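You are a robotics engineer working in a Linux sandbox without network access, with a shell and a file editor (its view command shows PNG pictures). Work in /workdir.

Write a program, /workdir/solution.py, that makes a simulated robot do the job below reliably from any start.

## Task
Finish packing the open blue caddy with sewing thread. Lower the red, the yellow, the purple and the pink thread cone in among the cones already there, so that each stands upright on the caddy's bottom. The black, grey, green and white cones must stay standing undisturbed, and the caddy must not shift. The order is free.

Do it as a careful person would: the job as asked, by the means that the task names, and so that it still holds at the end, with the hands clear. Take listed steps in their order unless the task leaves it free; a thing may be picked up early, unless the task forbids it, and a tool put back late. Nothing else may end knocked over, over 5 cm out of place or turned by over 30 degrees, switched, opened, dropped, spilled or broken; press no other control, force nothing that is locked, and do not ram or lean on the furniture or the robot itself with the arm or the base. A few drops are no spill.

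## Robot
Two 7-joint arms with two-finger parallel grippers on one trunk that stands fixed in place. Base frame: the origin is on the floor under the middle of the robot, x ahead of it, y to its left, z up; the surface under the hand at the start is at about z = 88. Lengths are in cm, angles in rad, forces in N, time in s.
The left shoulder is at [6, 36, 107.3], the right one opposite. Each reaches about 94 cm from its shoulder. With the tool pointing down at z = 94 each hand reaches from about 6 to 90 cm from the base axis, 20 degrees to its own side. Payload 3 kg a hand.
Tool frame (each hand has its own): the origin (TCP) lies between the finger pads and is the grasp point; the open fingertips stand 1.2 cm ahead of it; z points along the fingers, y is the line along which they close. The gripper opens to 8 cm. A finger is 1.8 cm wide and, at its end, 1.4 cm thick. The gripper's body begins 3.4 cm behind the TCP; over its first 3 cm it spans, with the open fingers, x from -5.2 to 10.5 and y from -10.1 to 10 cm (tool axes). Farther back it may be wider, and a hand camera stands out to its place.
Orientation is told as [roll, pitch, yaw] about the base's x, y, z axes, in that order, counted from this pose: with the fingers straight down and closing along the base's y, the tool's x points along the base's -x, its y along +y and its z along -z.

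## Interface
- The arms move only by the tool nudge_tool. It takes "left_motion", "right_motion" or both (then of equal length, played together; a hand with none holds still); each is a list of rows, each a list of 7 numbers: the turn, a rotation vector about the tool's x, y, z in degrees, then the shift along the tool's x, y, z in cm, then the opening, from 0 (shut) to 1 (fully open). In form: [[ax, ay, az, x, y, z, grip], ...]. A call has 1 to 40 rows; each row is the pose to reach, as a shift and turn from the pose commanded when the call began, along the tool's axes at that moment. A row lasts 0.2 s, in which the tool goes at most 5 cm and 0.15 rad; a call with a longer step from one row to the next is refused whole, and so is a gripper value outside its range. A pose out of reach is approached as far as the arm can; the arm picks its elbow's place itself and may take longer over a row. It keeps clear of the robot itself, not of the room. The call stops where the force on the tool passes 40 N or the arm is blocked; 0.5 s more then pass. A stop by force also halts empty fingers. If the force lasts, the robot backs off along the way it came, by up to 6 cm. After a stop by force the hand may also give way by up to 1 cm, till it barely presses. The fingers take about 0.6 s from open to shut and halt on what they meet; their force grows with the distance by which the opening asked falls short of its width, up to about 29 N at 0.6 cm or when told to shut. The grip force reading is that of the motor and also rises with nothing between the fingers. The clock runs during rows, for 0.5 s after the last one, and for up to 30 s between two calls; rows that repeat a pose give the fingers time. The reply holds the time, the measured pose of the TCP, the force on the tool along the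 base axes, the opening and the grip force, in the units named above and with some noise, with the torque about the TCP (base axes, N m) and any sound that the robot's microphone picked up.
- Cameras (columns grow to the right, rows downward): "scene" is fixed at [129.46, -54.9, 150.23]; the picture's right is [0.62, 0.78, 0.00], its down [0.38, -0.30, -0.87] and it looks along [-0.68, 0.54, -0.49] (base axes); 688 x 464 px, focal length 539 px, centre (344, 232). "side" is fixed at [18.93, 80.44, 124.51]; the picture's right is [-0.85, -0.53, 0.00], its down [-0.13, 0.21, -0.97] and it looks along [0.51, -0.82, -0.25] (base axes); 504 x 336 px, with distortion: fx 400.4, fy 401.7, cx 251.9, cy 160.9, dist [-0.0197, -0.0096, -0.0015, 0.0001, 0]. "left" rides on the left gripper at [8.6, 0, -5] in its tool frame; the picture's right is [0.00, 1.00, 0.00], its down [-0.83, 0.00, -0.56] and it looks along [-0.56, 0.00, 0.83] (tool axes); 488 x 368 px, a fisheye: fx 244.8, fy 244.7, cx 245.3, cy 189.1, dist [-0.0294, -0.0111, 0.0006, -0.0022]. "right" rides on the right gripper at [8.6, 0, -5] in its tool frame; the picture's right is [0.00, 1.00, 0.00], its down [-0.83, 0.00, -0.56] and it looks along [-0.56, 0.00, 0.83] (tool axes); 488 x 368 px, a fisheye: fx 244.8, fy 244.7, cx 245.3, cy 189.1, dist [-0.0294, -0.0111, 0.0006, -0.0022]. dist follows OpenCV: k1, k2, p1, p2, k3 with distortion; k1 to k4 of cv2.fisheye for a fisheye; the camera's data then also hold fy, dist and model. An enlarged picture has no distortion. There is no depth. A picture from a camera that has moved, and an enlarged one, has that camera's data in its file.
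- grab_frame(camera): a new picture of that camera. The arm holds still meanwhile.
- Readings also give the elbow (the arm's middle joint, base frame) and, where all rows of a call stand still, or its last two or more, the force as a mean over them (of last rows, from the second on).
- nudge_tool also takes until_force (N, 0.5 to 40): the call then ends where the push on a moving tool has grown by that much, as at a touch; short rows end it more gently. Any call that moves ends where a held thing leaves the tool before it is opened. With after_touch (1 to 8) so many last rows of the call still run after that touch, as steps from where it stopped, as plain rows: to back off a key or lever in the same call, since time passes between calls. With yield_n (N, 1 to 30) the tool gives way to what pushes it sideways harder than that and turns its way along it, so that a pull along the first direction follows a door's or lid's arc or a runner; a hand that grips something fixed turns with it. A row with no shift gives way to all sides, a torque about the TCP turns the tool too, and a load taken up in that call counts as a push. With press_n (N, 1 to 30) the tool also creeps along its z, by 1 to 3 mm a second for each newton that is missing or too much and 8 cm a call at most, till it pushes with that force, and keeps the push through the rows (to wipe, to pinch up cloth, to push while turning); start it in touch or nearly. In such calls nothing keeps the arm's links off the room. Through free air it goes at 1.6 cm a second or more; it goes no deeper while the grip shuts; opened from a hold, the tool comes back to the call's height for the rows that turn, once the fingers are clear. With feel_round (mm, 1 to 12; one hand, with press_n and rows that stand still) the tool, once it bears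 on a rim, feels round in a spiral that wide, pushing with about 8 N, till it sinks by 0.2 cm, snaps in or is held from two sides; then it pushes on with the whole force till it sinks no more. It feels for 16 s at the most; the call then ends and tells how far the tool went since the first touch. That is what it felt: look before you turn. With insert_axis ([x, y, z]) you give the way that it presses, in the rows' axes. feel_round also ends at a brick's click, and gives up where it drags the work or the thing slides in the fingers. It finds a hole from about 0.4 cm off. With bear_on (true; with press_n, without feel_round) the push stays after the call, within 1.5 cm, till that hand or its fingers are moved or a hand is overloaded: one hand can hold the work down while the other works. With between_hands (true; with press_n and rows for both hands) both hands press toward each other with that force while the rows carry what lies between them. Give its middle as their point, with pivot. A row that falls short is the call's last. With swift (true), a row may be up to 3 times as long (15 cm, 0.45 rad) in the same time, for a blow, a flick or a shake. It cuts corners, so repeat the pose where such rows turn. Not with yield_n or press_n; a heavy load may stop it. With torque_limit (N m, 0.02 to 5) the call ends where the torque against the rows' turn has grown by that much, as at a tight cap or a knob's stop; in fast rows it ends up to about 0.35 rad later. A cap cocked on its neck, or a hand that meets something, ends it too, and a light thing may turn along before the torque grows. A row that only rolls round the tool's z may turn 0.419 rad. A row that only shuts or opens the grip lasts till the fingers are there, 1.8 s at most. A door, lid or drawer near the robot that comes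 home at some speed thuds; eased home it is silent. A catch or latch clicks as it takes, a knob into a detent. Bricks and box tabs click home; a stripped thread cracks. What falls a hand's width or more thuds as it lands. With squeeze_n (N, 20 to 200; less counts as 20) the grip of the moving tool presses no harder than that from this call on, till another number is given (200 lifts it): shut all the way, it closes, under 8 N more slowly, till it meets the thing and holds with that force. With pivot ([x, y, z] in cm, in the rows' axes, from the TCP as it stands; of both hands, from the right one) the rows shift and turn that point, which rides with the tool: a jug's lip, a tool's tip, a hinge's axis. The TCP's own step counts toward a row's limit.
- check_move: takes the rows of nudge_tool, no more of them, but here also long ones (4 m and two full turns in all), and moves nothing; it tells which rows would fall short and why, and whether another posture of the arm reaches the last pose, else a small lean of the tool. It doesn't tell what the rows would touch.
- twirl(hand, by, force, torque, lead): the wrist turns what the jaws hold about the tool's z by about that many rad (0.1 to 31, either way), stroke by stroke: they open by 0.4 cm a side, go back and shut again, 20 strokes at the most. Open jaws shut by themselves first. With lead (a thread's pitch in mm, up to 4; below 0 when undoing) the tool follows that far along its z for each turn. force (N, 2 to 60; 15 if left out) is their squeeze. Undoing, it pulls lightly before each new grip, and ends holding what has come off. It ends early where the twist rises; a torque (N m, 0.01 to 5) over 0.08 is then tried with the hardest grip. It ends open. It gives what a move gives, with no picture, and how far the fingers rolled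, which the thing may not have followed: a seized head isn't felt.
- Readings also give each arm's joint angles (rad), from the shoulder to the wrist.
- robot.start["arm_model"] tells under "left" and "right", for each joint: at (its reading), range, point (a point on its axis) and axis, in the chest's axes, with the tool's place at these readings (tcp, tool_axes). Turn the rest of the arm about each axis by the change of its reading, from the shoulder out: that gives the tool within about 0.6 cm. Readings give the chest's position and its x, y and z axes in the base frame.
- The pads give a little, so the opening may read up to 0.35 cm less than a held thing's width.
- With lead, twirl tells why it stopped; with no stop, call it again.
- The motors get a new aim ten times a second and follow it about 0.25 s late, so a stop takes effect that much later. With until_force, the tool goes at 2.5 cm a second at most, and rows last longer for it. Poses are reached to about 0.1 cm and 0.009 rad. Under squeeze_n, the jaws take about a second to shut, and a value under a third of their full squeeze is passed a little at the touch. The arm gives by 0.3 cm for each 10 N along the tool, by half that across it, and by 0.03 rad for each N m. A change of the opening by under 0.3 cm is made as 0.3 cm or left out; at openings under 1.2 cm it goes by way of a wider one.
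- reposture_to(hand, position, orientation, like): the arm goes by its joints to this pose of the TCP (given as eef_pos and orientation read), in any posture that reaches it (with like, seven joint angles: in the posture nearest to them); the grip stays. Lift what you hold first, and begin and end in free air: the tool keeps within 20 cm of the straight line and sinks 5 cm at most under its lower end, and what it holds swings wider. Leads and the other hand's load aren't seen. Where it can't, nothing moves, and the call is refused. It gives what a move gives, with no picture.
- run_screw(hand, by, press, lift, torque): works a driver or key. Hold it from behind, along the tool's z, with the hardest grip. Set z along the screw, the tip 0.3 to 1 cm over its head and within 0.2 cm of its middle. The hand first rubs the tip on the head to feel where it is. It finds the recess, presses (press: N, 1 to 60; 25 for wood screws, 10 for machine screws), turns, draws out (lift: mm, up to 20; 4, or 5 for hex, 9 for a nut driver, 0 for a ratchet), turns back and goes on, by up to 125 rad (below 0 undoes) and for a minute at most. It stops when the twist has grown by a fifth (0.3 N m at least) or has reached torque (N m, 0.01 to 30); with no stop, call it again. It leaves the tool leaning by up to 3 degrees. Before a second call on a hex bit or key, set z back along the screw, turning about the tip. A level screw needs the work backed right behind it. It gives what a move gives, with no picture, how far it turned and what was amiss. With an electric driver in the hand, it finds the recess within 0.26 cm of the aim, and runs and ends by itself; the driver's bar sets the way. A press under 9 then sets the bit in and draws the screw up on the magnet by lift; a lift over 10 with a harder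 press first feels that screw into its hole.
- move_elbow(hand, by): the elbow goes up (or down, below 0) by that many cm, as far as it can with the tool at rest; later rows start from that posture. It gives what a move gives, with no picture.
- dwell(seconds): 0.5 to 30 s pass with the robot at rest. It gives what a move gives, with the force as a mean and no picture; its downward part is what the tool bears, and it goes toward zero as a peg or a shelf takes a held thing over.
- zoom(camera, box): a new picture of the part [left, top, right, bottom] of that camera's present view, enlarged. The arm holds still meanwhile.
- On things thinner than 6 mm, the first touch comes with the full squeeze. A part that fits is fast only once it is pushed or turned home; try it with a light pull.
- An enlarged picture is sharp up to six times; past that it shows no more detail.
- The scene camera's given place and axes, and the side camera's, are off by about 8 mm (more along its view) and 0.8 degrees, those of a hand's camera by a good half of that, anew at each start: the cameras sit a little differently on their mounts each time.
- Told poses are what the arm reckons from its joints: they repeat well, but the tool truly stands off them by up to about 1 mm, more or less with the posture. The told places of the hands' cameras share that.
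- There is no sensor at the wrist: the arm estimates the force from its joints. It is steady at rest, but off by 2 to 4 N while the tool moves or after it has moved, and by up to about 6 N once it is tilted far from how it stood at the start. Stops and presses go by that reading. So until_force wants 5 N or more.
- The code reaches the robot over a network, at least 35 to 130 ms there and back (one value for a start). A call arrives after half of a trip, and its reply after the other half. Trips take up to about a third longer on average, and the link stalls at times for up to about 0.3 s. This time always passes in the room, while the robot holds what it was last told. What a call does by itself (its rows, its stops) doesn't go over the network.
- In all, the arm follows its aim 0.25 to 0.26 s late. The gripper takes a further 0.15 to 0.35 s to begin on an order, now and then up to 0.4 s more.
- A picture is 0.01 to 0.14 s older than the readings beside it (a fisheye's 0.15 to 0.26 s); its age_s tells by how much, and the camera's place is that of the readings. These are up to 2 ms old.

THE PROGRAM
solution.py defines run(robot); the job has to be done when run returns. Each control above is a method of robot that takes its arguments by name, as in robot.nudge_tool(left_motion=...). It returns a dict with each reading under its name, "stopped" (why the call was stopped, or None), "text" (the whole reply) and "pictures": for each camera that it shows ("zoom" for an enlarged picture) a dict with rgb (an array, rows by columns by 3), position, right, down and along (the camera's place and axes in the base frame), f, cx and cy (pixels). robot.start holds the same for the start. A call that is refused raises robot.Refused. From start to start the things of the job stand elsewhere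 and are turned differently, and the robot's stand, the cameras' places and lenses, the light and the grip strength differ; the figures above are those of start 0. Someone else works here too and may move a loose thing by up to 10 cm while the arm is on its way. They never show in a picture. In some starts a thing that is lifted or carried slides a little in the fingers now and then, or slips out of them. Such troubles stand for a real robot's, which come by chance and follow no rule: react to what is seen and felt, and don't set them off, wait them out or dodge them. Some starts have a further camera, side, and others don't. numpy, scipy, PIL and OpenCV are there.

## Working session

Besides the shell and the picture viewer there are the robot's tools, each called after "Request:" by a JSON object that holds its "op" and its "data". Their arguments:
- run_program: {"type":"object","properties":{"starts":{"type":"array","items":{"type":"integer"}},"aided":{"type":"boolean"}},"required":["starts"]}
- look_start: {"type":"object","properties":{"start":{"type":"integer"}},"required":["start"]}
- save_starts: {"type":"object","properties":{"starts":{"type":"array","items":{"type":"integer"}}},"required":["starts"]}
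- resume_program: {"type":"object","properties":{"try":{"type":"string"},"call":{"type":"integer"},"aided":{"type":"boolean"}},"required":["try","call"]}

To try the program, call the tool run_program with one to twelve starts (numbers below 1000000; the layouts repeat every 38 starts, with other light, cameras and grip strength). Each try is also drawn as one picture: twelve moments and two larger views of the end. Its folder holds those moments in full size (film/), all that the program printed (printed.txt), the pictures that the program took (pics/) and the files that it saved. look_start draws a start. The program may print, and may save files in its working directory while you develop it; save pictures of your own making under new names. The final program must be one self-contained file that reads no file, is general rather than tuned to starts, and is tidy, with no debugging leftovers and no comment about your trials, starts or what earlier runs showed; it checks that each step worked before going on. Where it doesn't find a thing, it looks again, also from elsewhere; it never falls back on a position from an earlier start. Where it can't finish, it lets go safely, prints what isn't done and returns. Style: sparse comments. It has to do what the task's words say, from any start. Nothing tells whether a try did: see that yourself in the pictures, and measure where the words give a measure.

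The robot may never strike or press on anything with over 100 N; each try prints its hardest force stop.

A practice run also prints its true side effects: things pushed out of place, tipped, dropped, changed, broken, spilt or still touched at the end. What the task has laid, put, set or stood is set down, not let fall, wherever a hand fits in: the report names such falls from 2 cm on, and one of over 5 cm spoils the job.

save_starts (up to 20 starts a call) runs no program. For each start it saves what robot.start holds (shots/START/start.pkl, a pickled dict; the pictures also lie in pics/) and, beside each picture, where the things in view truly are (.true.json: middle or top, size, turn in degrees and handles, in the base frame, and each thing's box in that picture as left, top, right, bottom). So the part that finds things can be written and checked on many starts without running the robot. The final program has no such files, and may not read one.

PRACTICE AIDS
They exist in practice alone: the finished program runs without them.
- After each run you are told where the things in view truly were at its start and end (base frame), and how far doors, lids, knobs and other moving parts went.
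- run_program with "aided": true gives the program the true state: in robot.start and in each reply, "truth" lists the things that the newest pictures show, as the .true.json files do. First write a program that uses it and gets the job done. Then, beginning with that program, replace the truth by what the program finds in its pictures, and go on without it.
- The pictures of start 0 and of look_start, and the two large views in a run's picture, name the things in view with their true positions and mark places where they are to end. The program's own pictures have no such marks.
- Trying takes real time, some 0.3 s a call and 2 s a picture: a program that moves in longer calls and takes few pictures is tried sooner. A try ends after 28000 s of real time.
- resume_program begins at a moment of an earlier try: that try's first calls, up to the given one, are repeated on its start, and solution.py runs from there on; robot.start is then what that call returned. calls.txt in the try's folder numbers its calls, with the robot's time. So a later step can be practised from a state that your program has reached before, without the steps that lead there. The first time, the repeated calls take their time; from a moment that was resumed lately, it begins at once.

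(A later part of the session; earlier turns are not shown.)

View /workdir/runs/009_start32/film.png

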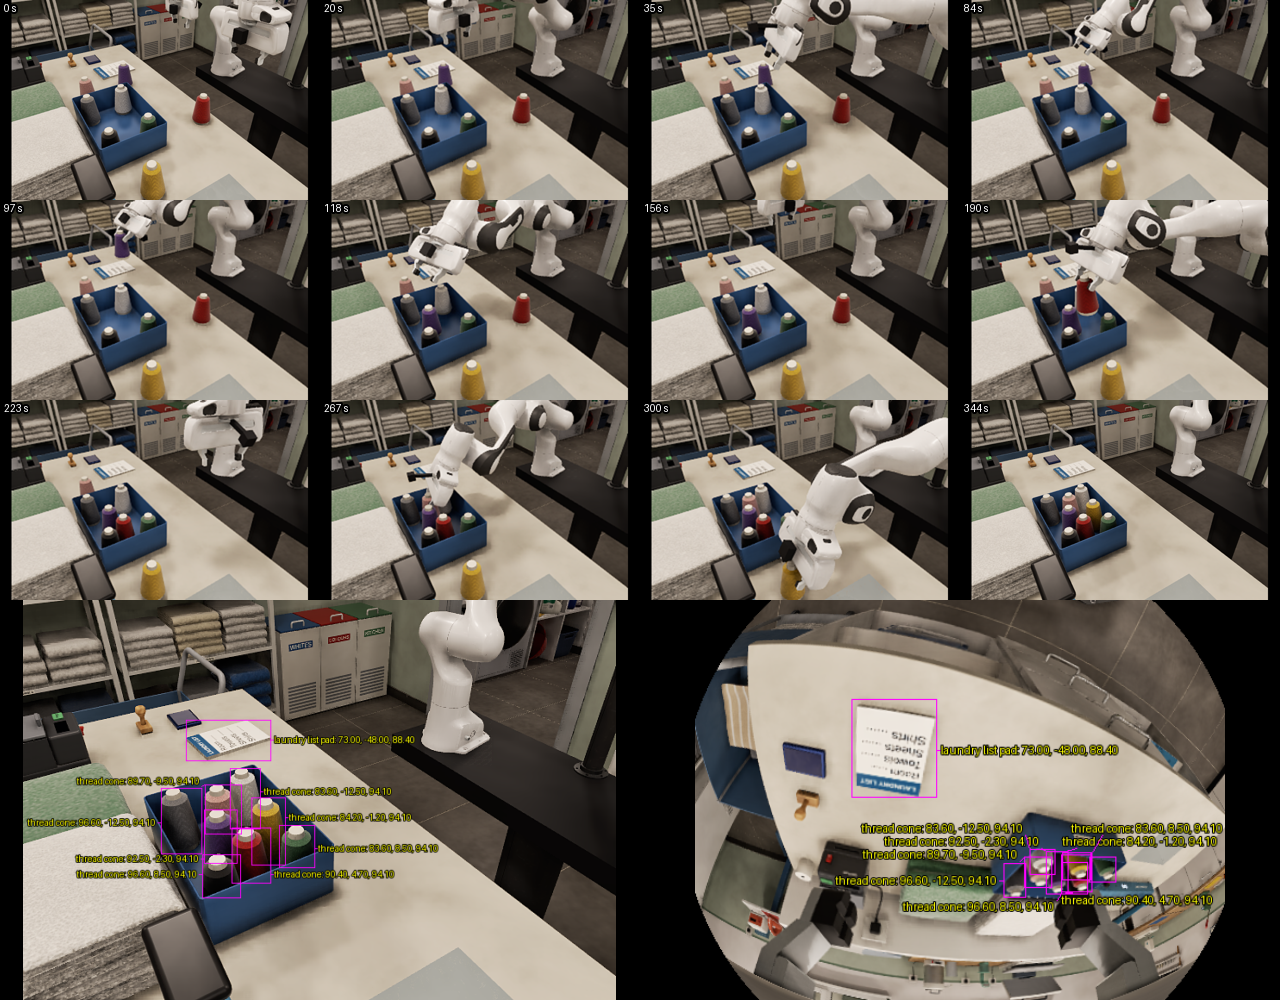

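```bash
cd /workdir && wc -l src/*.py && cat src/p1_geom.py
```

```text
   87 src/aided.py
   45 src/dev.py
  298 src/p1_geom.py
  233 src/p2_vision.py
   77 src/p3_arm.py
  278 src/p4_job.py
 1018 total
"""Stand the four loose thread cones in the blue caddy. Lengths in cm, angles in degrees."""
from collections import namedtuple
from functools import lru_cache
from itertools import chain

import cv2
import numpy as np
from scipy import ndimage
from scipy.optimize import least_squares, minimize
from scipy.spatial.transform import Rotation

LOOSE = ("red", "yellow", "purple", "pink")
FIXED_COUNT = 4
MOST_MOVES = 16
UP = np.array([0.0, 0.0, 1.0])

TABLE = 88.0
CONE_HEIGHT, CONE_RADIUS, CORE_RADIUS = 11.5, 3.2, 1.15
TAPER = 0.2
CADDY_HALF = np.array([11.0, 15.0])
CADDY_WALL, CADDY_RIM, CADDY_FLOOR = 0.3, TABLE + 10.0, TABLE + 0.4
CARRY = TABLE + 23.5

SIDE = {"left": 1, "right": -1}
SHOULDER = {hand: np.array([6.0, 36.0 * side, 107.3]) for hand, side in SIDE.items()}
ARM_LENGTH, WRIST_BACK, WRIST_OFFSET = 71.3, 20.7, 8.8
FULL_OPENING, NARROW_OPENING, RELEASE_OPENING = 8.0, 6.6, 5.7
HAND_CAMERA = np.array([8.6, 0.0, -5.0])
MIN_CLEARANCE = 0.2

# A positive lean points the fingers along the yaw direction, which lowers the hand's camera.
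Plan = namedtuple("Plan", "score hand colour goal lean depth pick place", defaults=(None,) * 4)
Stance = namedtuple("Stance", "score yaw opening")


# ---------------------------------------------------------------- geometry

def unit(v):
    return v / (np.linalg.norm(v, axis=-1, keepdims=True) + 1e-12)


def heading(angle):
    return np.array([np.cos(np.radians(angle)), np.sin(np.radians(angle)), 0.0])


def bearing(v):
    return float(np.degrees(np.arctan2(v[1], v[0])))


def at_height(point, z):
    return np.array([point[0], point[1], z])


def apart(a, b):
    return float(np.hypot(a[0] - b[0], a[1] - b[1]))


def turned(angle):
    return np.column_stack([heading(angle), heading(angle + 90), UP])


def tool_axes(yaw, lean):
    ahead, c, s = heading(yaw), np.cos(np.radians(lean)), np.sin(np.radians(lean))
    return np.column_stack([-c * ahead - s * UP, heading(yaw + 90), s * ahead - c * UP])


def wrist_centre(hand, point, axes):
    flange = point - WRIST_BACK * axes[:, 2]
    back = SHOULDER[hand] - flange
    return flange + WRIST_OFFSET * unit(back - (back @ axes[:, 2]) * axes[:, 2])


def overreach(hand, point, axes):
    return np.linalg.norm(wrist_centre(hand, point, axes) - SHOULDER[hand]) - ARM_LENGTH


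def within_reach(hand, point, axes):
    """The point, drawn in toward the shoulder as far as the arm's length demands."""
    for _ in range(8):
        excess = overreach(hand, point, axes)
        if excess < 0.01:
            break
        point = point + excess * unit(at_height(SHOULDER[hand] - point, 0))
    return point


@lru_cache
def hand_shape(opening):
    """Spheres (x, y, z, radius) in tool axes that cover the hand."""
    across = np.linspace(-10.1, 10.1, 27)
    spheres = [(x, y, -3.4, 0) for x in (-1.7, -0.6, 0.6, 1.7) for y in across]
    spheres += [(s * x, y, z, 0) for s in (-1, 1) for y in across
                for x, z in ((2.1, -5), (2.5, -7), (3.0, -9), (3.7, -11))]
    spheres += [(x, y, z, 0) for x in (-5.2, -3.6) for y in np.linspace(-2, 2, 6) for z in (-4.1, -6.2, -8.4)]
    spheres += [(x, s * (opening / 2 + y), z, 0) for x in (-0.9, 0, 0.9) for s in (-1, 1)
                for y, z in ((0, 1.2), (1.4, 1.2), (1.4, -0.7), (2.0, -1.5), (2.6, -2.4))]
    spheres += [(9.3, 0, -6, 2.1), (6.5, 0, -8, 0.8), (4.5, 0, -9, 0.8), (0, 0, -15, 4.6), (0, 0, -21, 5.2)]
    return np.array(spheres, float)


FOOT_RING = np.array([CONE_RADIUS * heading(a) for a in range(0, 360, 10)])


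def hand_extent(axes, direction):
    """How far the open hand stands out from its grasp point in a direction."""
    shape = hand_shape(FULL_OPENING)[:-2]
    return float((shape @ np.r_[direction @ axes, 1]).max())


def arm_spheres(hand, point, axes, opening):
    shape = hand_shape(opening)
    wrist = wrist_centre(hand, point, axes)
    forearm = wrist + np.arange(0, 31, 6)[:, None] * unit(SHOULDER[hand] - wrist)
    return np.vstack([point + shape[:, :3] @ axes.T, forearm]), np.r_[shape[:, 3], np.full(len(forearm), 6.2)]


def cone_distance(points, feet):
    x, y, z = points.T[:, None] - feet.T[:, :, None]
    r = np.sqrt(x * x + y * y)
    side = r - np.minimum(CONE_RADIUS, 3.4 - 0.116 * z)
    thread = np.maximum(np.maximum(side, 0.52 * (r - 2.24) + 0.855 * (z - 10.0)), z - 10.55)
    return np.minimum(thread, np.maximum(r - 1.3, z - CONE_HEIGHT))


class Caddy:
    """Its own x runs along the short side."""

    def __init__(self, x, y, yaw):
        self.centre, self.yaw = np.array([x, y, CADDY_FLOOR]), yaw
        self.axes = turned(yaw)[:, :2]

    def local(self, points):
        return (points - self.centre) @ self.axes

    def world(self, local, z):
        return at_height(self.centre, z) + np.asarray(local) @ self.axes.T

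    def outside(self, points):
        """Level distance from the outer faces, negative within."""
        d = np.abs(self.local(points)) - CADDY_HALF
        return np.linalg.norm(np.maximum(d, 0), axis=-1) + np.minimum(d.max(axis=-1), 0)

    def distance(self, points):
        aside = np.abs(self.outside(points) + CADDY_WALL / 2) - CADDY_WALL / 2
        return np.maximum(aside, points[:, 2] - CADDY_RIM)


class Bench:
    """What is known of the things on the counter; cones are kept by the middle of their foot."""

    def __init__(self, caddy, fixed, cones):
        self.caddy, self.fixed, self.cones = caddy, fixed, cones

    def after(self, colour, foot):
        return Bench(self.caddy, self.fixed, {**self.cones, colour: foot})

    def feet(self, without=None):
        return self.fixed + [foot for colour, foot in self.cones.items() if colour != without]

    def packed(self, colour):
        return colour in self.cones and self.caddy.outside(self.cones[colour]) < -2.0

    def clearance(self, points, radii, without):
        """Least distance of the spheres from the caddy and the other cones; more than 1.5 cm is as good as 1.5."""
        low = points[:, 2] - radii < CADDY_FLOOR + CONE_HEIGHT + 1.5
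        points, feet = points[low], np.array(self.feet(without))
        distances = np.minimum(cone_distance(points, feet).min(axis=0), self.caddy.distance(points))
        return float((distances - radii[low]).min(initial=1.5))

    def back_edge(self):
        """Unmapped things may stand farther back than the things of the job."""
        wall = self.caddy.centre[0] + np.abs(self.caddy.axes[0]) @ CADDY_HALF
        return max([wall] + [foot[0] + CONE_RADIUS for foot in self.feet()]) + 2.0


# ---------------------------------------------------------------- planning

def nearer_hand(point):
    return min(SIDE, key=lambda hand: apart(point, SHOULDER[hand]))


def lay_out(bench, hands, reach_scale):
    """A place in the caddy for each of these hands: wide gaps all round, but not too far to reach."""
    caddy = bench.caddy
    taken = caddy.local(np.array([foot for foot in bench.feet() if caddy.outside(foot) < 0]).reshape(-1, 3))
    shoulders = caddy.local(np.array([SHOULDER[hand] for hand in hands]))
    room = CADDY_HALF - CADDY_WALL - CONE_RADIUS
    pairs = np.triu_indices(len(hands), 1)

    def cost(values):
        spots = values.reshape(-1, 2)
        to_taken = np.linalg.norm(spots[:, None] - taken, axis=2).ravel()
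        mutual = np.linalg.norm(spots[pairs[0]] - spots[pairs[1]], axis=1)
        gaps = np.r_[(room - np.abs(spots)).ravel(), np.r_[to_taken, mutual] - 2 * CONE_RADIUS]
        stretch = np.linalg.norm(spots - shoulders, axis=1)
        return np.logaddexp.reduce(np.r_[-gaps / 0.3, (stretch - reach_scale) / 1.5])

    guesses = np.random.default_rng(0).uniform(-1, 1, (24, len(hands), 2)) * room * 0.8
    best = min((minimize(cost, guess.ravel()) for guess in guesses), key=lambda result: result.fun)
    return [caddy.world(spot, CADDY_FLOOR) for spot in best.x.reshape(-1, 2)]


def column_clearance(bench, hand, colour, foot, axes, depth, opening):
    """Least clearance of arm and cone between the carrying height and the cone standing at foot."""
    grasp = foot + (CONE_HEIGHT - depth) * UP
    if overreach(hand, grasp, axes) > 0:
        return -np.inf
    least = np.inf
    for z in np.linspace(grasp[2], CARRY, 7 if overreach(hand, at_height(grasp, CARRY), axes) > 0 else 1):
        point = within_reach(hand, at_height(grasp, z), axes)
        points, radii = arm_spheres(hand, point, axes, opening)
        points, radii = np.vstack([points, point - grasp + foot + FOOT_RING]), np.r_[radii, np.zeros(len(FOOT_RING))]
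        least = min(least, bench.clearance(points, radii, colour))
        if least < MIN_CLEARANCE:
            break
    return least


def best_stance(bench, hand, colour, foot, lean, depth, openings):
    """The best way to turn and open the hand about a cone that stands at foot, or None."""
    outward = bearing(foot - SHOULDER[hand])
    if abs(lean) <= 5:
        turns = range(-90, 181, 15)
    else:
        turns = range(-40, 41, 10) if lean > 0 else range(140, 196, 10)
    stances = []
    for turn in turns:
        yaw = outward - SIDE[hand] * turn
        axes = tool_axes(yaw, lean)
        for opening in openings:
            clearance = column_clearance(bench, hand, colour, foot, axes, depth, opening)
            if clearance >= MIN_CLEARANCE:
                overhang = max(0, foot[0] + hand_extent(axes, heading(0)) - bench.back_edge())
                cost = 2 * np.exp(-clearance / 0.5) + 0.002 * abs(turn - 180 * (lean < 0))
                stances.append(Stance(-cost - 0.15 * (overhang + openings[0] - opening), yaw, opening))
            if not -1 < clearance < 1.2:
                break
    return max(stances, default=None)


def plan_move(bench, hand, colour, goal, banned):
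    """The best single grasp that takes a cone to the goal. The lean stays, so the cone stays upright."""
    best = Plan(-5.0, hand, colour, goal)
    for lean in sorted(range(-50, 56, 5), key=abs):
        for depth in (2.4, 1.8):
            own = 0.5 * depth - 0.012 * abs(lean) - 0.15 * (lean < 0)
            if own < best.score or (hand, colour, lean) in banned:
                continue
            place = best_stance(bench, hand, colour, goal, lean, depth, (NARROW_OPENING, RELEASE_OPENING))
            pick = place and best_stance(bench, hand, colour, bench.cones[colour], lean, depth,
                                         (FULL_OPENING, NARROW_OPENING))
            if pick and own + pick.score + place.score > best.score:
                best = Plan(own + pick.score + place.score, hand, colour, goal, lean, depth, pick, place)
    return best


def total_score(plans):
    return sum(plan.score - max(0, -plan.score) for plan in plans)


def plan_filling(bench, todo, places, banned):
    """The best moves that fill the (hand, place) pairs in their order."""
    if not places:
        return []
    hand, goal = places[0]
    return max(([plan_move(bench, hand, colour, goal, banned)]
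                + plan_filling(bench.after(colour, goal), [other for other in todo if other != colour], places[1:], banned)
                for colour in todo if nearer_hand(bench.cones[colour]) == hand), key=total_score)


def shifted(bench, plans, banned, rng):
    """The same moves with some of their goals a little elsewhere."""
    for plan in plans:
        goal = plan.goal + at_height(rng.normal(0, 0.45, 2), 0) * (rng.random() < 0.5)
        yield plan_move(bench, plan.hand, plan.colour, goal, banned)
        bench = bench.after(plan.colour, goal)


def plan_job(bench, todo, banned, earlier):
    """Moves that fill the caddy from the far end. Where room is tight, more ways are tried and then refined."""
    def roomy(plans):
        return min(plan.score for plan in plans) > -0.2

    hands = [nearer_hand(bench.cones[colour]) for colour in todo]
    ways = []
    for reach_scale in (95, 93):
        places = zip(hands, lay_out(bench, hands, reach_scale))
        ways.append(plan_filling(bench, todo, sorted(places, key=lambda pair: -apart(pair[1], SHOULDER[pair[0]])), banned))
        if roomy(ways[-1]):
            return ways[-1]
    places = [(plan.hand, plan.goal) for plan in earlier if plan.colour in todo]
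    if sorted(hand for hand, _ in places) == sorted(hands):
        ways.append(plan_filling(bench, todo, places, banned))
    best, rng = max(ways, key=total_score), np.random.default_rng(0)
    for _ in range(20 * len(todo)):
        if not roomy(best):
            best = max(best, list(shifted(bench, best, banned, rng)), key=total_score)
    return best
```

```bash
cd /workdir && cat src/p2_vision.py src/p3_arm.py
```

```text
# ---------------------------------------------------------------- vision

def rings(profile, step):
    return np.array([radius * heading(angle) + z * UP for radius, z in profile for angle in range(0, 360, step)])


def lattice(xs, ys, zs):
    return np.stack(np.meshgrid(xs, ys, zs, indexing="ij"), axis=-1)


# Hue, its tolerance and the least saturation. Red and pink differ only in the saturation that they reach.
COLOURS = {"red": (0, 20, 0.12), "pink": (0, 20, 0.12), "yellow": (44, 11, 0.3), "purple": (266, 22, 0.17),
           "blue": (216, 14, 0.36)}
DEEP_RED = 0.43

# A convex shape in its own axes: points that span it, and points well within it.
Shape = namedtuple("Shape", "hull filling")
THREAD = Shape(rings([(3.33, 1.03), (2.27, 10.0), (1.33, 10.55)], 5),
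               rings([(2.5, 2.0), (2.2, 5.0), (1.9, 8.5)], 60))
BOX = Shape(lattice([-1, 1], [-1, 1], [0, 1]).reshape(-1, 3) * [*CADDY_HALF, CADDY_RIM - TABLE],
            lattice([-0.9, 0, 0.9], [-0.9, -0.3, 0.3, 0.9], [0.1, 0.9]).reshape(-1, 3) * [*CADDY_HALF, CADDY_RIM - TABLE])

# The ways a thing may have moved: shifts along, then turns about, the base axes.
STANDING, ON_COUNTER, ANYHOW = [0, 1], [0, 1, 5], [0, 1, 2, 3, 4, 5]

PLAIN = 0.38
MOUNT_DOUBT = [0.35, 0.35, 0.55, 0.27, 0.27, 0.27]

Sighting = namedtuple("Sighting", "origin axes match")
Edges = namedtuple("Edges", "points pixels normals share")


class View:
    """One picture; the mount corrects its camera's told place (a shift, then a turn, in the camera's axes)."""

    def __init__(self, picture, mount=(0.0,) * 6):
        self.picture = picture
        self.focal = np.array([picture["f"], picture.get("fy", picture["f"])])
        self.middle = np.array([picture["cx"], picture["cy"]])
        self.dist = np.r_[picture.get("dist", []), np.zeros(4)][:4]
        self.fisheye = picture.get("model") == "fisheye"
        self.remount(mount)
        self.rgb = np.asarray(picture["rgb"], np.float32)
        self.rgb = self.rgb / self.counter_tint()
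        self.hsv = cv2.cvtColor(cv2.GaussianBlur(self.rgb, (0, 0), 0.8), cv2.COLOR_RGB2HSV)
        self.masks = {}

    def remount(self, mount):
        told = np.column_stack([self.picture[name] for name in ("right", "down", "along")])
        self.position = self.picture["position"] + told @ mount[:3]
        self.axes = told @ Rotation.from_rotvec(mount[3:], degrees=True).as_matrix()

    def project(self, points):
        local = (points - self.position) @ self.axes
        flat, depth = local[..., :2], local[..., 2:]
        if self.fisheye:
            radius = np.linalg.norm(flat, axis=-1, keepdims=True) + 1e-9
            angle = np.minimum(np.arctan2(radius, depth), 1.5)
            flat = flat / radius * angle * np.polyval([*self.dist[::-1], 1], angle ** 2)
        else:
            flat = flat / np.maximum(depth, 1.0)
            flat = flat * np.polyval([*self.dist[1::-1], 1], np.minimum((flat ** 2).sum(-1, keepdims=True), 1))
        return self.middle + self.focal * flat

    @staticmethod
    def sample(image, pixels):
        """The image's values at a two-dimensional array of pixels, NaN outside it."""
        return cv2.remap(image, pixels.astype(np.float32), None, cv2.INTER_LINEAR,
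                         borderMode=cv2.BORDER_CONSTANT, borderValue=(np.nan,) * 4)

    def counter_tint(self):
        seen = self.sample(self.rgb, self.project(lattice(range(45, 100), range(-65, 65), [TABLE])[:, :, 0]))
        pale = seen[(seen.min(axis=2) > 0.6 * seen.max(axis=2)) & (seen.min(axis=2) > 60)]
        return np.median(pale / pale.mean(axis=1, keepdims=True), axis=0) if len(pale) > 50 else np.float32(1)

    def mask(self, colour):
        if colour not in self.masks:
            hue, tolerance, least = COLOURS[colour]
            h, s, v = cv2.split(self.hsv)
            inside = (np.abs((h - hue + 180) % 360 - 180) < tolerance) & (s > least) & (v > 14)
            if colour in ("red", "pink"):
                deep = ndimage.binary_opening(inside & (s > DEEP_RED) & (v > 30), iterations=1)
                from_deep = cv2.distanceTransform((~deep).astype(np.uint8), cv2.DIST_L2, 3)
                inside &= from_deep < 20 if colour == "red" else from_deep > 5
            inside = cv2.medianBlur(inside.astype(np.uint8), 5)
            self.masks[colour] = ndimage.binary_fill_holes(inside).astype(np.float32)
        return self.masks[colour]

    def outline(self, hull, count=120):
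        """Points round a convex body's outline, their pixels and the outward normals there."""
        rays = hull - self.position
        toward = unit(unit(rays).mean(axis=0))
        flat = rays @ np.linalg.svd(toward[None])[2][1:].T / np.maximum(rays @ toward, 0.1)[:, None]
        loop = cv2.convexHull((1000 * flat).astype(np.float32), returnPoints=False).ravel()
        loop = np.r_[loop, loop[0]]
        run = np.r_[0, np.cumsum(np.linalg.norm(np.diff(flat[loop], axis=0), axis=1))]
        stations = (np.arange(count) + 0.5) / count * run[-1]
        points = np.column_stack([np.interp(stations, run, values) for values in hull[loop].T])
        pixels = self.project(points)
        normals = unit((np.roll(pixels, -1, axis=0) - np.roll(pixels, 1, axis=0))[:, ::-1] * [1, -1])
        return points, pixels, normals * np.sign(((pixels - pixels.mean(axis=0)) * normals).sum())

    def edges(self, shape, colour, origin, axes, reach):
        """Where the colour ends, looked for within reach (pixels) of the shape's outline."""
        points, pixels, normals = self.outline(origin + shape.hull @ axes.T)
        offsets = np.arange(-reach - 4, reach + 5)
        profiles = self.sample(self.mask(colour), pixels[:, None] + offsets[:, None] * normals[:, None])
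        in_view = np.isfinite(profiles[:, reach:reach + 9]).all(axis=1)
        step = ndimage.correlate1d(profiles, np.r_[np.ones(4), 0, -np.ones(4)] / 4, axis=1)[:, 4:-4]
        step = np.nan_to_num(step) - 0.2 * np.abs(offsets[4:-4]) / reach
        pixels = pixels + offsets[4:-4][step.argmax(axis=1), None] * normals
        # The edge lies where the colour is half way between that within and that without.
        across = self.sample(self.rgb, pixels[:, None] + np.arange(-4, 4.1, 0.5)[:, None] * normals[:, None])
        across -= (1.0 if colour == "blue" else 0.7) * across.mean(axis=2, keepdims=True)
        within, without = across[:, :3].mean(axis=1), across[:, -3:].mean(axis=1)
        contrast = ((within - without) ** 2).sum(axis=1)
        part = np.einsum("nkc,nc->nk", across[:, 3:-3] - without[:, None], within - without) / (contrast[:, None] + 1)
        pixels = pixels + 0.5 * (np.clip(part, 0, 1) - 0.5).sum(axis=1, keepdims=True) * normals
        good = (step.max(axis=1) > 0.5) & (contrast > 60)
        share = (good & in_view).sum() / max(in_view.sum(), 0.4 * len(good))
        return Edges((points[good] - origin) @ axes, pixels[good], normals[good], share)

    def misfit(self, edges, origin, axes):
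        return ((self.project(origin + edges.points @ axes.T) - edges.pixels) * edges.normals).sum(axis=1)

    def filled(self, shape, colour, origins, axes):
        """How much of the shape shows the colour, for each of the origins."""
        values = self.sample(self.mask(colour), self.project(origins[:, None] + shape.filling @ axes.T))
        return np.nansum(values, axis=1) / np.maximum(np.isfinite(values).sum(axis=1), 0.5 * len(shape.filling))

    def disc(self, centres, radius):
        """From -1 to 1, how plainly a level disc is lighter than what surrounds it, for each of the centres."""
        within, without = (self.sample(self.rgb.mean(axis=2), self.project(centres[:, None] + rings([(r, 0)], 15)))
                           for r in (radius - 0.15, radius + 0.15))
        return np.nan_to_num(np.tanh((within - without) / 25)).mean(axis=1)


def displaced(origin, axes, freedom, values):
    change = np.zeros(6)
    change[freedom] = values
    return origin + change[:3], Rotation.from_rotvec(change[3:], degrees=True).as_matrix() @ axes


def fit(view, shape, colour, origin, axes, freedom, doubt=2.0):
    """Move a shape, known to within doubt cm, till its outline lies on the colour's edges."""
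    first = doubt * view.focal[0] / np.linalg.norm(origin + axes @ shape.filling.mean(axis=0) - view.position)
    for reach in np.geomspace(np.clip(first, 4, 45), 3, 5).round().astype(int):
        edges = view.edges(shape, colour, origin, axes, reach)
        if len(edges.points) < 12:
            return Sighting(origin, axes, 0.0)

        def residuals(values):
            return np.r_[view.misfit(edges, *displaced(origin, axes, freedom, values)), 0.3 * values]

        solution = least_squares(residuals, np.zeros(len(freedom)), loss="cauchy", f_scale=reach / 4, max_nfev=12)
        origin, axes = displaced(origin, axes, freedom, solution.x)
    close = np.mean(np.abs(view.misfit(edges, origin, axes)) < 2)
    filled = view.filled(shape, colour, origin[None], axes)[0]
    return Sighting(origin, axes, float(close * edges.share * min(1, filled / 0.65)))


def search(view, shape, colour, height, turns, freedom):
    """Sightings of a shape anywhere on the counter, tried with each of the given axes; the best comes first."""
    size = np.ptp(shape.hull, axis=0)[0]
    places = lattice(np.arange(30, 116, size / 8), np.arange(-80, 81, size / 8), [height]).reshape(-1, 3)
    found = []
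    for axes in turns:
        filled = view.filled(shape, colour, places, axes)
        for _ in range(3):
            if filled.max() < 0.45:
                break
            near = np.linalg.norm(places - places[filled.argmax()], axis=1) < 1.2 * size
            start = places[near & (filled > 0.93 * filled.max())].mean(axis=0)
            found.append(fit(view, shape, colour, start, axes, freedom, size / 3))
            filled[near] = 0
    return sorted(found, key=lambda seen: -seen.match)


def standing_cones(view, colour):
    return [seen for seen in search(view, THREAD, colour, TABLE, [np.eye(3)], STANDING) if seen.match > 0.6]


def cones_in_caddy(views, caddy, count):
    """(foot, plainness) of the likeliest cones of any colour, told by the circles of their tips and shoulders."""
    room = CADDY_HALF - CONE_RADIUS + 0.4
    spots = lattice(np.arange(-room[0], room[0], 0.15), np.arange(-room[1], room[1], 0.15), [0]).reshape(-1, 3)
    feet = caddy.world(spots[:, :2], CADDY_FLOOR)
    plainness = np.mean([view.disc(feet + z * UP, radius) for view in views
                         for radius, z in ((CORE_RADIUS, CONE_HEIGHT), (2.27, 10.0))], axis=0)
    found = []
    for _ in range(count):
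        peak = plainness.argmax()
        found.append((feet[peak], float(plainness[peak])))
        plainness[np.linalg.norm(feet - feet[peak], axis=1) < 5.5] = -1
    return found


def calibrate(views, things):
    """Adjust the hand cameras' mounts and the things' places till all outlines agree; returns the mounts.

    views lists (hand, view) pairs; things holds a Sighting for each colour and is brought up to date."""
    def unpack(values):
        mounts = dict(zip(SIDE, values[:12].reshape(2, 6)))
        for hand, view in views:
            view.remount(mounts[hand])
        return mounts, {colour: displaced(thing.origin, thing.axes, ON_COUNTER, change * [1, 1, colour == "blue"])
                        for (colour, thing), change in zip(things.items(), values[12:].reshape(-1, 3))}

    def residuals(values):
        poses = unpack(values)[1]
        misfits = np.concatenate([view.misfit(edges, *poses[colour]) for view, colour, edges in outlines])
        softened = 0.2 * np.sign(misfits) * np.sqrt(np.log1p((misfits / 0.7) ** 2))
        return np.r_[softened, values[:12] / np.tile(MOUNT_DOUBT, 2), 0.05 * values[12:]]

    values = np.zeros(12 + 3 * len(things))
    for doubt in (2.5, 0.7):
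        outlines = []
        for colour, pose in unpack(values)[1].items():
            shape, freedom = (BOX, ANYHOW) if colour == "blue" else (THREAD, [0, 1, 2])
            for _, view in views:
                seen = fit(view, shape, colour, *pose, freedom, doubt)
                if seen.match > 0.6 and np.linalg.norm(seen.origin - view.position) < 60:
                    edges = view.edges(shape, colour, seen.origin, seen.axes, 3)
                    # The caddy's foot fades into its shadow, and a cone's core hides part of its shoulder.
                    sharp = (edges.points[:, 2] > 9.9) == (colour == "blue")
                    sharp &= np.abs(view.misfit(edges, seen.origin, seen.axes)) < 2
                    outlines.append((view, colour, Edges(*(part[sharp] for part in edges[:3]), edges.share)))
        values = least_squares(residuals, values).x
    mounts, poses = unpack(values)
    things.update({colour: Sighting(*pose, things[colour].match) for colour, pose in poses.items()})
    return mounts


# ---------------------------------------------------------------- the arms

class Arm:
    def __init__(self, robot, hand):
        self.robot, self.hand = robot, hand
        self.reply = robot.start
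        self.grip = min(1.0, self.opening / FULL_OPENING)
        self.aim_point, self.aim_axes = self.point, self.axes
        _, pitch, yaw = np.degrees(robot.start[hand + "_orientation"])
        self.yaw, self.lean = yaw, -pitch

    @property
    def point(self):
        return np.array(self.reply[self.hand + "_eef_pos"], float)

    @property
    def axes(self):
        return Rotation.from_euler("xyz", self.reply[self.hand + "_orientation"]).as_matrix() @ tool_axes(0, 0)

    @property
    def opening(self):
        return self.reply[self.hand + "_opening"]

    def motion(self, poses):
        return {self.hand + "_motion": [
            [*Rotation.from_matrix(self.aim_axes.T @ axes).as_rotvec(degrees=True).tolist(),
             *((point - self.aim_point) @ self.aim_axes).tolist(), self.grip] for point, axes in poses]}

    def reaches(self, plan, foot):
        """Whether the joints allow the plan's way from here, above the cone at foot."""
        poses = []
        for spot, stance in ((foot, plan.pick), (plan.goal, plan.place)):
            axes = tool_axes(stance.yaw, plan.lean)
            above = within_reach(self.hand, at_height(spot, CARRY), axes)
            poses += [(above, axes), (spot + (CONE_HEIGHT - plan.depth) * UP, axes), (above, axes)]
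        return "fall short" not in self.robot.check_move(**self.motion(poses))["text"]

    def play(self, poses, **options):
        """Run through (point, axes) poses; returns why the call was stopped, or None."""
        self.reply = self.robot.nudge_tool(**self.motion(poses), **options)
        point, axes = poses[-1]
        # Rows count from the commanded pose, which the readings only scatter about.
        trust = 1.0 if self.reply["stopped"] or np.linalg.norm(self.point - point) > 0.5 else 0.25
        self.aim_point = point + trust * (self.point - point)
        self.aim_axes = Rotation.from_rotvec(trust * Rotation.from_matrix(self.axes @ axes.T).as_rotvec()).as_matrix() @ axes
        if trust == 1.0:
            yaw = bearing(self.axes[:, 1]) - 90
            self.yaw += (yaw - self.yaw + 180) % 360 - 180
            self.lean = float(np.degrees(np.arctan2(self.axes[:, 2] @ heading(yaw), -self.axes[2, 2])))
        return self.reply["stopped"]

    def move(self, point, yaw=None, lean=None, step=3.5, **options):
        """Go straight to a pose, easing in and out, at no more than step cm a row."""
        begin = np.r_[self.aim_point, self.yaw, self.lean]
        end = np.r_[point, self.yaw if yaw is None else yaw, self.lean if lean is None else lean]
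        turn = np.linalg.norm((end - begin)[3:])
        count = int(np.ceil(max(np.linalg.norm((end - begin)[:3]) / step, turn / 7.0))) + 2
        if count > 36 or turn > 160:
            middle = (begin + end) / 2
            return (self.move(middle[:3], *middle[3:], step, **options)
                    or self.move(end[:3], *end[3:], step, **options))
        pace = np.minimum(np.minimum(np.arange(count), np.arange(count)[::-1]) + 1, 3)
        poses = []
        for state in begin + np.outer(np.cumsum(pace) / pace.sum(), end - begin):
            axes = tool_axes(*state[3:])
            poses.append((within_reach(self.hand, state[:3], axes), axes))
        self.yaw, self.lean = end[3:]
        return self.play(poses + poses[-1:], **options)

    def set_opening(self, opening):
        self.grip = float(opening / FULL_OPENING)
        return self.play([(self.aim_point, self.aim_axes)])

    def rise(self, z=CARRY, step=2.5):
        return self.move(at_height(self.aim_point, z), step=step) if self.aim_point[2] < z - 0.3 else None
```

```bash
cd /workdir && cat src/p4_job.py; cat mk.sh; cat src/dev.py 2>/dev/null || cat dev.py
```

```text
# ---------------------------------------------------------------- the job

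class Setback(Exception):
    """A step failed with the hand empty; the job goes on from a new look."""


class Impasse(Exception):
    """The job cannot go on."""


# Poses of the left hand (x, y, yaw, lean), mirrored for the right. The first is where it waits.
LOOKOUTS = [(52, 42, -18, 12), (66, 42, 12, 10), (50, 18, -10, -12), (48, 50, 20, -10), (68, 20, -20, 10)]
LOOKOUT_HEIGHT = TABLE + 36
UPRIGHT = np.eye(3)


class Job:
    def __init__(self, robot):
        self.robot = robot
        self.arms = {hand: Arm(robot, hand) for hand in SIDE}
        self.mounts = {hand: np.zeros(6) for hand in SIDE}
        self.at_work = set(SIDE)
        self.bench = Bench(None, [], {})
        self.banned = set()

    # ------------------------------------------------------------ getting about

    def look(self, arm):
        return View(self.robot.grab_frame(camera=arm.hand)["pictures"][arm.hand], self.mounts[arm.hand])

    def go_to_lookout(self, arm, x, y, yaw, lean):
        arm.rise()
        arm.move(np.array([x, SIDE[arm.hand] * y, LOOKOUT_HEIGHT]), SIDE[arm.hand] * yaw, lean)

    def park(self, but=None):
        for hand in sorted(self.at_work - {but}):
            self.go_to_lookout(self.arms[hand], *LOOKOUTS[0])
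        self.at_work &= {but}

    def take_turn(self, hand):
        """The hand's arm, raised and open, with the other one out of its way."""
        self.park(but=hand)
        self.at_work.add(hand)
        arm = self.arms[hand]
        arm.rise()
        if arm.grip < 1:
            arm.set_opening(FULL_OPENING)
        return arm

    def look_at(self, hand, spot, turn=165, lean=-30, back=0):
        """A view of a spot, by default from straight above it."""
        arm = self.take_turn(hand)
        yaw = bearing(spot - SHOULDER[hand]) - SIDE[hand] * turn
        camera = at_height(spot, LOOKOUT_HEIGHT - 2 * (back > 0)) - back * heading(yaw)
        arm.move(camera - tool_axes(yaw, lean) @ HAND_CAMERA, yaw, lean)
        return self.look(arm)

    def look_around(self, first):
        """Ever new views of the counter, beginning with the given hand's side."""
        for hand in sorted(SIDE, key=lambda hand: hand != first):
            for lookout in LOOKOUTS:
                arm = self.take_turn(hand)
                self.go_to_lookout(arm, *lookout)
                yield self.look(arm)
        for camera in ("scene", "side"):
            if camera in self.robot.start["pictures"]:
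                yield View(self.robot.grab_frame(camera=camera)["pictures"][camera])

    # ------------------------------------------------------------ finding things

    def survey(self):
        self.park()
        views = [(hand, self.look(arm)) for hand, arm in self.arms.items()]
        box = self.find_caddy([view for _, view in views])
        overhead = []
        for hand in sorted(SIDE, key=lambda hand: hand not in self.at_work):
            overhead.append(self.look_at(hand, box.origin))
            views.append((hand, overhead[-1]))
            views += [(hand, self.look_at(hand, box.origin, turn, 0, 14)) for turn in (85, 0)]
        things = {"blue": box}
        for colour in LOOSE:
            sightings = [(seen.match / np.linalg.norm(seen.origin - view.position), seen)
                         for _, view in views for seen in standing_cones(view, colour)]
            if sightings:
                things[colour] = max(sightings, key=lambda pair: pair[0])[1]
        self.mounts = calibrate(views, things)
        box = things.pop("blue")
        self.bench.caddy = Caddy(*box.origin[:2], bearing(box.axes[:, 0]))
        self.bench.cones = {colour: thing.origin for colour, thing in things.items()}
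        self.bench.fixed = self.find_fixed(overhead)
        for colour in LOOSE:
            if colour not in self.bench.cones:
                self.find_cone(colour, self.look_around("left"))

    def find_caddy(self, views):
        turns = [turned(angle) for angle in range(0, 180, 30)]
        for view in chain(views, self.look_around("left")):
            for seen in search(view, BOX, "blue", TABLE, turns, ON_COUNTER)[:1]:
                if seen.match < 0.25 or max(apart(seen.origin, shoulder) for shoulder in SHOULDER.values()) > 105:
                    continue
                above = self.look_at(nearer_hand(seen.origin), seen.origin)
                for box in search(above, BOX, "blue", TABLE, turns, ON_COUNTER)[:1]:
                    free = fit(above, BOX, "blue", box.origin, box.axes, ANYHOW)
                    if free.match > 0.65 and abs(free.origin[2] - TABLE) < 3:
                        return box
        raise Impasse("the caddy was not found")

    def find_fixed(self, views):
        caddy = self.bench.caddy
        others = (self.look_at(hand, caddy.centre, 140, -25) for hand in SIDE)
        for choice in chain([views], ([view] for view in chain(views, others))):
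            found = cones_in_caddy(choice, caddy, FIXED_COUNT)
            if min(plainness for _, plainness in found) > PLAIN:
                return [foot for foot, _ in found]
        raise Impasse("the cones in the caddy were not found")

    def find_cone(self, colour, views):
        for view in views:
            for seen in standing_cones(view, colour):
                if all(apart(seen.origin, foot) > 4 for foot in self.bench.feet(without=colour)):
                    inside = self.bench.caddy.outside(seen.origin) < 0
                    self.bench.cones[colour] = at_height(seen.origin, CADDY_FLOOR if inside else TABLE)
                    return True
        self.bench.cones.pop(colour, None)
        return False

    def find_again(self, hand, colour):
        last = self.bench.cones[colour]

        def views():
            yield self.look_at(hand, last)
            yield from self.look_around(hand)

        self.find_cone(colour, views())

    def inspect(self, hand):
        """Look into the caddy; returns the loose cones that stand upright in it, and notes just where."""
        bench = self.bench
        view = self.look_at(hand, bench.caddy.centre)
        box = fit(view, BOX, "blue", at_height(bench.caddy.centre, TABLE), turned(bench.caddy.yaw), ON_COUNTER, 1.0)
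        pictured = Caddy(*box.origin[:2], bearing(box.axes[:, 0])) if box.match > 0.5 else bench.caddy
        standing = []
        for colour in filter(bench.packed, LOOSE):
            seen = fit(view, THREAD, colour, bench.cones[colour], UPRIGHT, STANDING, 1.5)
            tips = [foot for foot, plainness in cones_in_caddy([view], pictured, FIXED_COUNT + len(LOOSE))
                    if plainness > PLAIN and apart(foot, seen.origin) < 0.7]
            if seen.match > 0.5 and tips:
                bench.cones[colour] = bench.caddy.world(pictured.local(seen.origin), CADDY_FLOOR)
                standing.append(colour)
        return standing

    # ------------------------------------------------------------ moving a cone

    def grasp(self, arm, plan):
        """Come down round the cone in stages, with a look after each, and shut the fingers."""
        foot, yaw = self.bench.cones[plan.colour], plan.pick.yaw
        grasp_height = foot[2] + CONE_HEIGHT - plan.depth
        clear = CADDY_FLOOR + CONE_HEIGHT + 1.0 + hand_extent(tool_axes(yaw, plan.lean), -UP)
        if arm.move(at_height(foot, CARRY + 1), yaw, plan.lean) or not arm.reaches(plan, foot):
            self.banned.add((plan.hand, plan.colour, plan.lean))
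            raise Setback("the arm cannot take that posture")
        if plan.pick.opening < FULL_OPENING:
            arm.set_opening(plan.pick.opening)
        for height in np.linspace(clear, grasp_height, 4):
            if arm.move(at_height(foot, height), step=2, until_force=10 if height == clear else 8):
                raise Setback("the hand met something on its way down")
            seen = fit(self.look(arm), THREAD, plan.colour, foot, UPRIGHT, STANDING, 1.5)
            if seen.match < 0.45 or apart(seen.origin, foot) > 0.9:
                raise Setback("the cone is not where it was")
            foot = self.bench.cones[plan.colour] = seen.origin
        arm.move(at_height(foot, grasp_height), step=0.5)
        arm.set_opening(0)
        if not 3.6 < arm.opening < 5.6:
            arm.set_opening(plan.pick.opening)
            raise Setback("the fingers did not close on the thread")

    def carry(self, arm, plan, point, yaw=None, **options):
        stopped = arm.move(point, yaw, **options)
        if "left the tool" in (stopped or "") or not 1.8 < arm.opening < 5.7:
            self.bench.cones[plan.colour] = at_height(arm.point, TABLE)
            arm.set_opening(max(arm.opening, RELEASE_OPENING))
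            self.robot.dwell(seconds=1.5)
            raise Setback("the cone slipped out")
        return stopped

    def hang(self, arm, plan):
        """Where the held cone would stand, from the grasp point, and by how much it is tilted."""
        drop = (CONE_HEIGHT - plan.depth) * UP
        seen = fit(self.look(arm), THREAD, plan.colour, arm.point - drop, UPRIGHT, ANYHOW[:5], 1.5)
        if seen.match < 0.45:
            return -drop, 0.0
        aside = at_height(seen.origin + 4 * seen.axes[:, 2] - arm.point, 0)
        aside = unit(aside) * max(0, np.linalg.norm(aside) - 0.2)
        return at_height(aside, seen.origin[2] - arm.point[2]), float(np.degrees(np.arccos(seen.axes[2, 2])))

    def set_down(self, arm, plan, goal, stance, most_tilt):
        """Take the held cone over the goal, lower it till it stands and let go. False if it cannot stand there."""
        self.carry(arm, plan, at_height(arm.aim_point, CARRY), step=1.5)
        offset, tilt = self.hang(arm, plan)
        height = max(CARRY, CADDY_FLOOR + CONE_HEIGHT + 2.3 - offset[2])
        if tilt > most_tilt:
            return False
        self.carry(arm, plan, at_height(arm.aim_point, height), step=1.5)
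        self.carry(arm, plan, at_height(goal, height), stance.yaw, step=2.5)
        offset, tilt = self.hang(arm, plan)
        rest, opening = goal - offset, arm.opening
        if tilt > most_tilt:
            return False
        self.carry(arm, plan, at_height(rest, height), step=1)
        for _ in range(3):
            if not self.carry(arm, plan, rest + 2 * UP, step=1, until_force=10):
                break
        for _ in range(3):
            if arm.point[2] > rest[2] + 4:
                break
            self.carry(arm, plan, rest - UP, step=0.25, until_force=6)
            slide = max(0, opening - arm.opening) / TAPER
            if arm.point[2] < rest[2] + slide + 0.7:
                arm.set_opening(stance.opening)
                arm.rise(step=1.5)
                self.bench.cones[plan.colour] = goal
                return True
        return False

    def transfer(self, plan):
        arm = self.take_turn(plan.hand)
        self.grasp(arm, plan)
        if not self.set_down(arm, plan, plan.goal, plan.place, most_tilt=7):
            if not self.set_down(arm, plan, self.bench.cones[plan.colour], plan.pick, most_tilt=180):
                raise Impasse("a cone could not be set down")
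            raise Setback("the cone had to be put back")

    # ------------------------------------------------------------ the whole

    def todo(self):
        return [colour for colour in self.bench.cones if not self.bench.packed(colour)]

    def pack(self):
        self.survey()
        plans = []
        for _ in range(MOST_MOVES):
            if not self.todo():
                break
            plans = plan_job(self.bench, self.todo(), self.banned, plans)
            plan = plans[0]
            if not plan.pick:
                raise Impasse("no grasp fits")
            try:
                self.transfer(plan)
                self.done = self.inspect(plan.hand)
                if plan.colour not in self.done:
                    raise Setback("the cone is not seen to stand in the caddy")
            except Setback as setback:
                print(f"{plan.colour}: {setback}; looking for it again")
                self.find_again(plan.hand, plan.colour)
                if self.bench.packed(plan.colour):
                    self.done = self.inspect(plan.hand)

    def stand_clear(self):
        for arm in self.arms.values():
            if arm.grip == 0:
                arm.move(at_height(arm.aim_point, TABLE + 8), step=0.4, until_force=8)
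                arm.set_opening(RELEASE_OPENING)
        self.park()


def run(robot):
    job = Job(robot)
    job.done = []
    try:
        job.pack()
    except (Impasse, robot.Refused) as reason:
        print(f"Stopped: {reason}")
    job.stand_clear()
    left_out = [colour for colour in LOOSE if colour not in job.done]
    print(f"Not packed: {', '.join(left_out)}" if left_out else "All four cones stand in the caddy.")
#!/bin/bash
cd /workdir; cat src/p1_geom.py src/p2_vision.py src/p3_arm.py src/p4_job.py ${@/#/src/} > solution.py; python3 -m py_compile solution.py && wc -l solution.py


# ---- development wrapper
import builtins, pickle, time as _t
def print(*a):
    with open('log.txt','a') as f: builtins.print(*a,file=f)
np.set_printoptions(suppress=True,precision=2,linewidth=200)
_run=run; _N=[0]
def _wrap(cls,name,after):
    f=getattr(cls,name)
    def g(self,*a,**k):
        r=f(self,*a,**k); after(self,r,*a,**k); return r
    setattr(cls,name,g)
def _cone(reply,p):
    T=[t for t in reply.get('truth',[]) if t['name']=='thread cone']
    if not T: return ''
    t=min(T,key=lambda t:apart(t['centre'],p)); return f"rel{np.array(t['centre'])-p} cone{t['centre']} tilt{t['tilt']}"
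def _look(self,arm):
    r=self.robot.grab_frame(camera=arm.hand); _N[0]+=1
    import inspect as I
    tag=I.stack()[1].function+'_'+I.stack()[2].function
    pickle.dump(dict(pic=r['pictures'][arm.hand],truth=r.get('truth',[]),hand=arm.hand,tag=tag,point=arm.point,axes=arm.axes,opening=arm.opening,mount=self.mounts[arm.hand]),open(f"{_N[0]:03d}_{tag.replace('<','').replace('>','')}.pkl",'wb'))
    print(f'   look {_N[0]} {tag}')
    return View(r['pictures'][arm.hand],self.mounts[arm.hand])
Job.look=_look
_wrap(Arm,'play',lambda s,r,poses,**k: print(f"  {s.reply['time']:.1f} {s.hand[0]} tcp{s.point} err{np.linalg.norm(s.point-poses[-1][0]):.2f} y{s.yaw:.0f} l{s.lean:.0f} op{s.opening} f{s.reply[s.hand+'_contact_force']} {_cone(s.reply,s.point) if s.point[2]<116 else ''} {(r or '')[:90]}"))
_wrap(Job,'hang',lambda s,r,*a: print('   HANG',r[0],round(r[1],1)))
_wrap(Job,'inspect',lambda s,r,*a: print('   INSPECT',r,{c:s.bench.cones[c][:2] for c in r}))
_wrap(Job,'survey',lambda s,r: print('   SURVEY',s.mounts,s.bench.caddy.centre,s.bench.caddy.yaw,s.bench.fixed,s.bench.cones))
_pn=plan_job
def plan_job(*a):
    W=_pn(*a); p=W[0]; print('PLAN',p.hand,p.colour,a[0].cones[p.colour],p.goal,f'score{p.score:.2f} lean{p.lean} depth{p.depth}',p.pick and (round(p.pick.yaw),p.pick.opening,round(p.place.yaw),p.place.opening)); return W
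_fit=fit
def fit(*a):
    import inspect as I
    r=_fit(*a); c=I.currentframe().f_back.f_code.co_name
    if c in('grasp','hang','inspect','find_caddy'): print(f'   fit {c} {a[2]} {r.origin} moved{apart(r.origin,a[3]):.2f} m{r.match:.2f}')
    return r
def run(robot):
    cm=robot.check_move
    def check(**k):
        r=cm(**k); print('   CHECK',r['text'][:400].replace('\n',' ')); return r
    try: robot.check_move=check
    except Exception as e: print(e)
    _run(robot)
```

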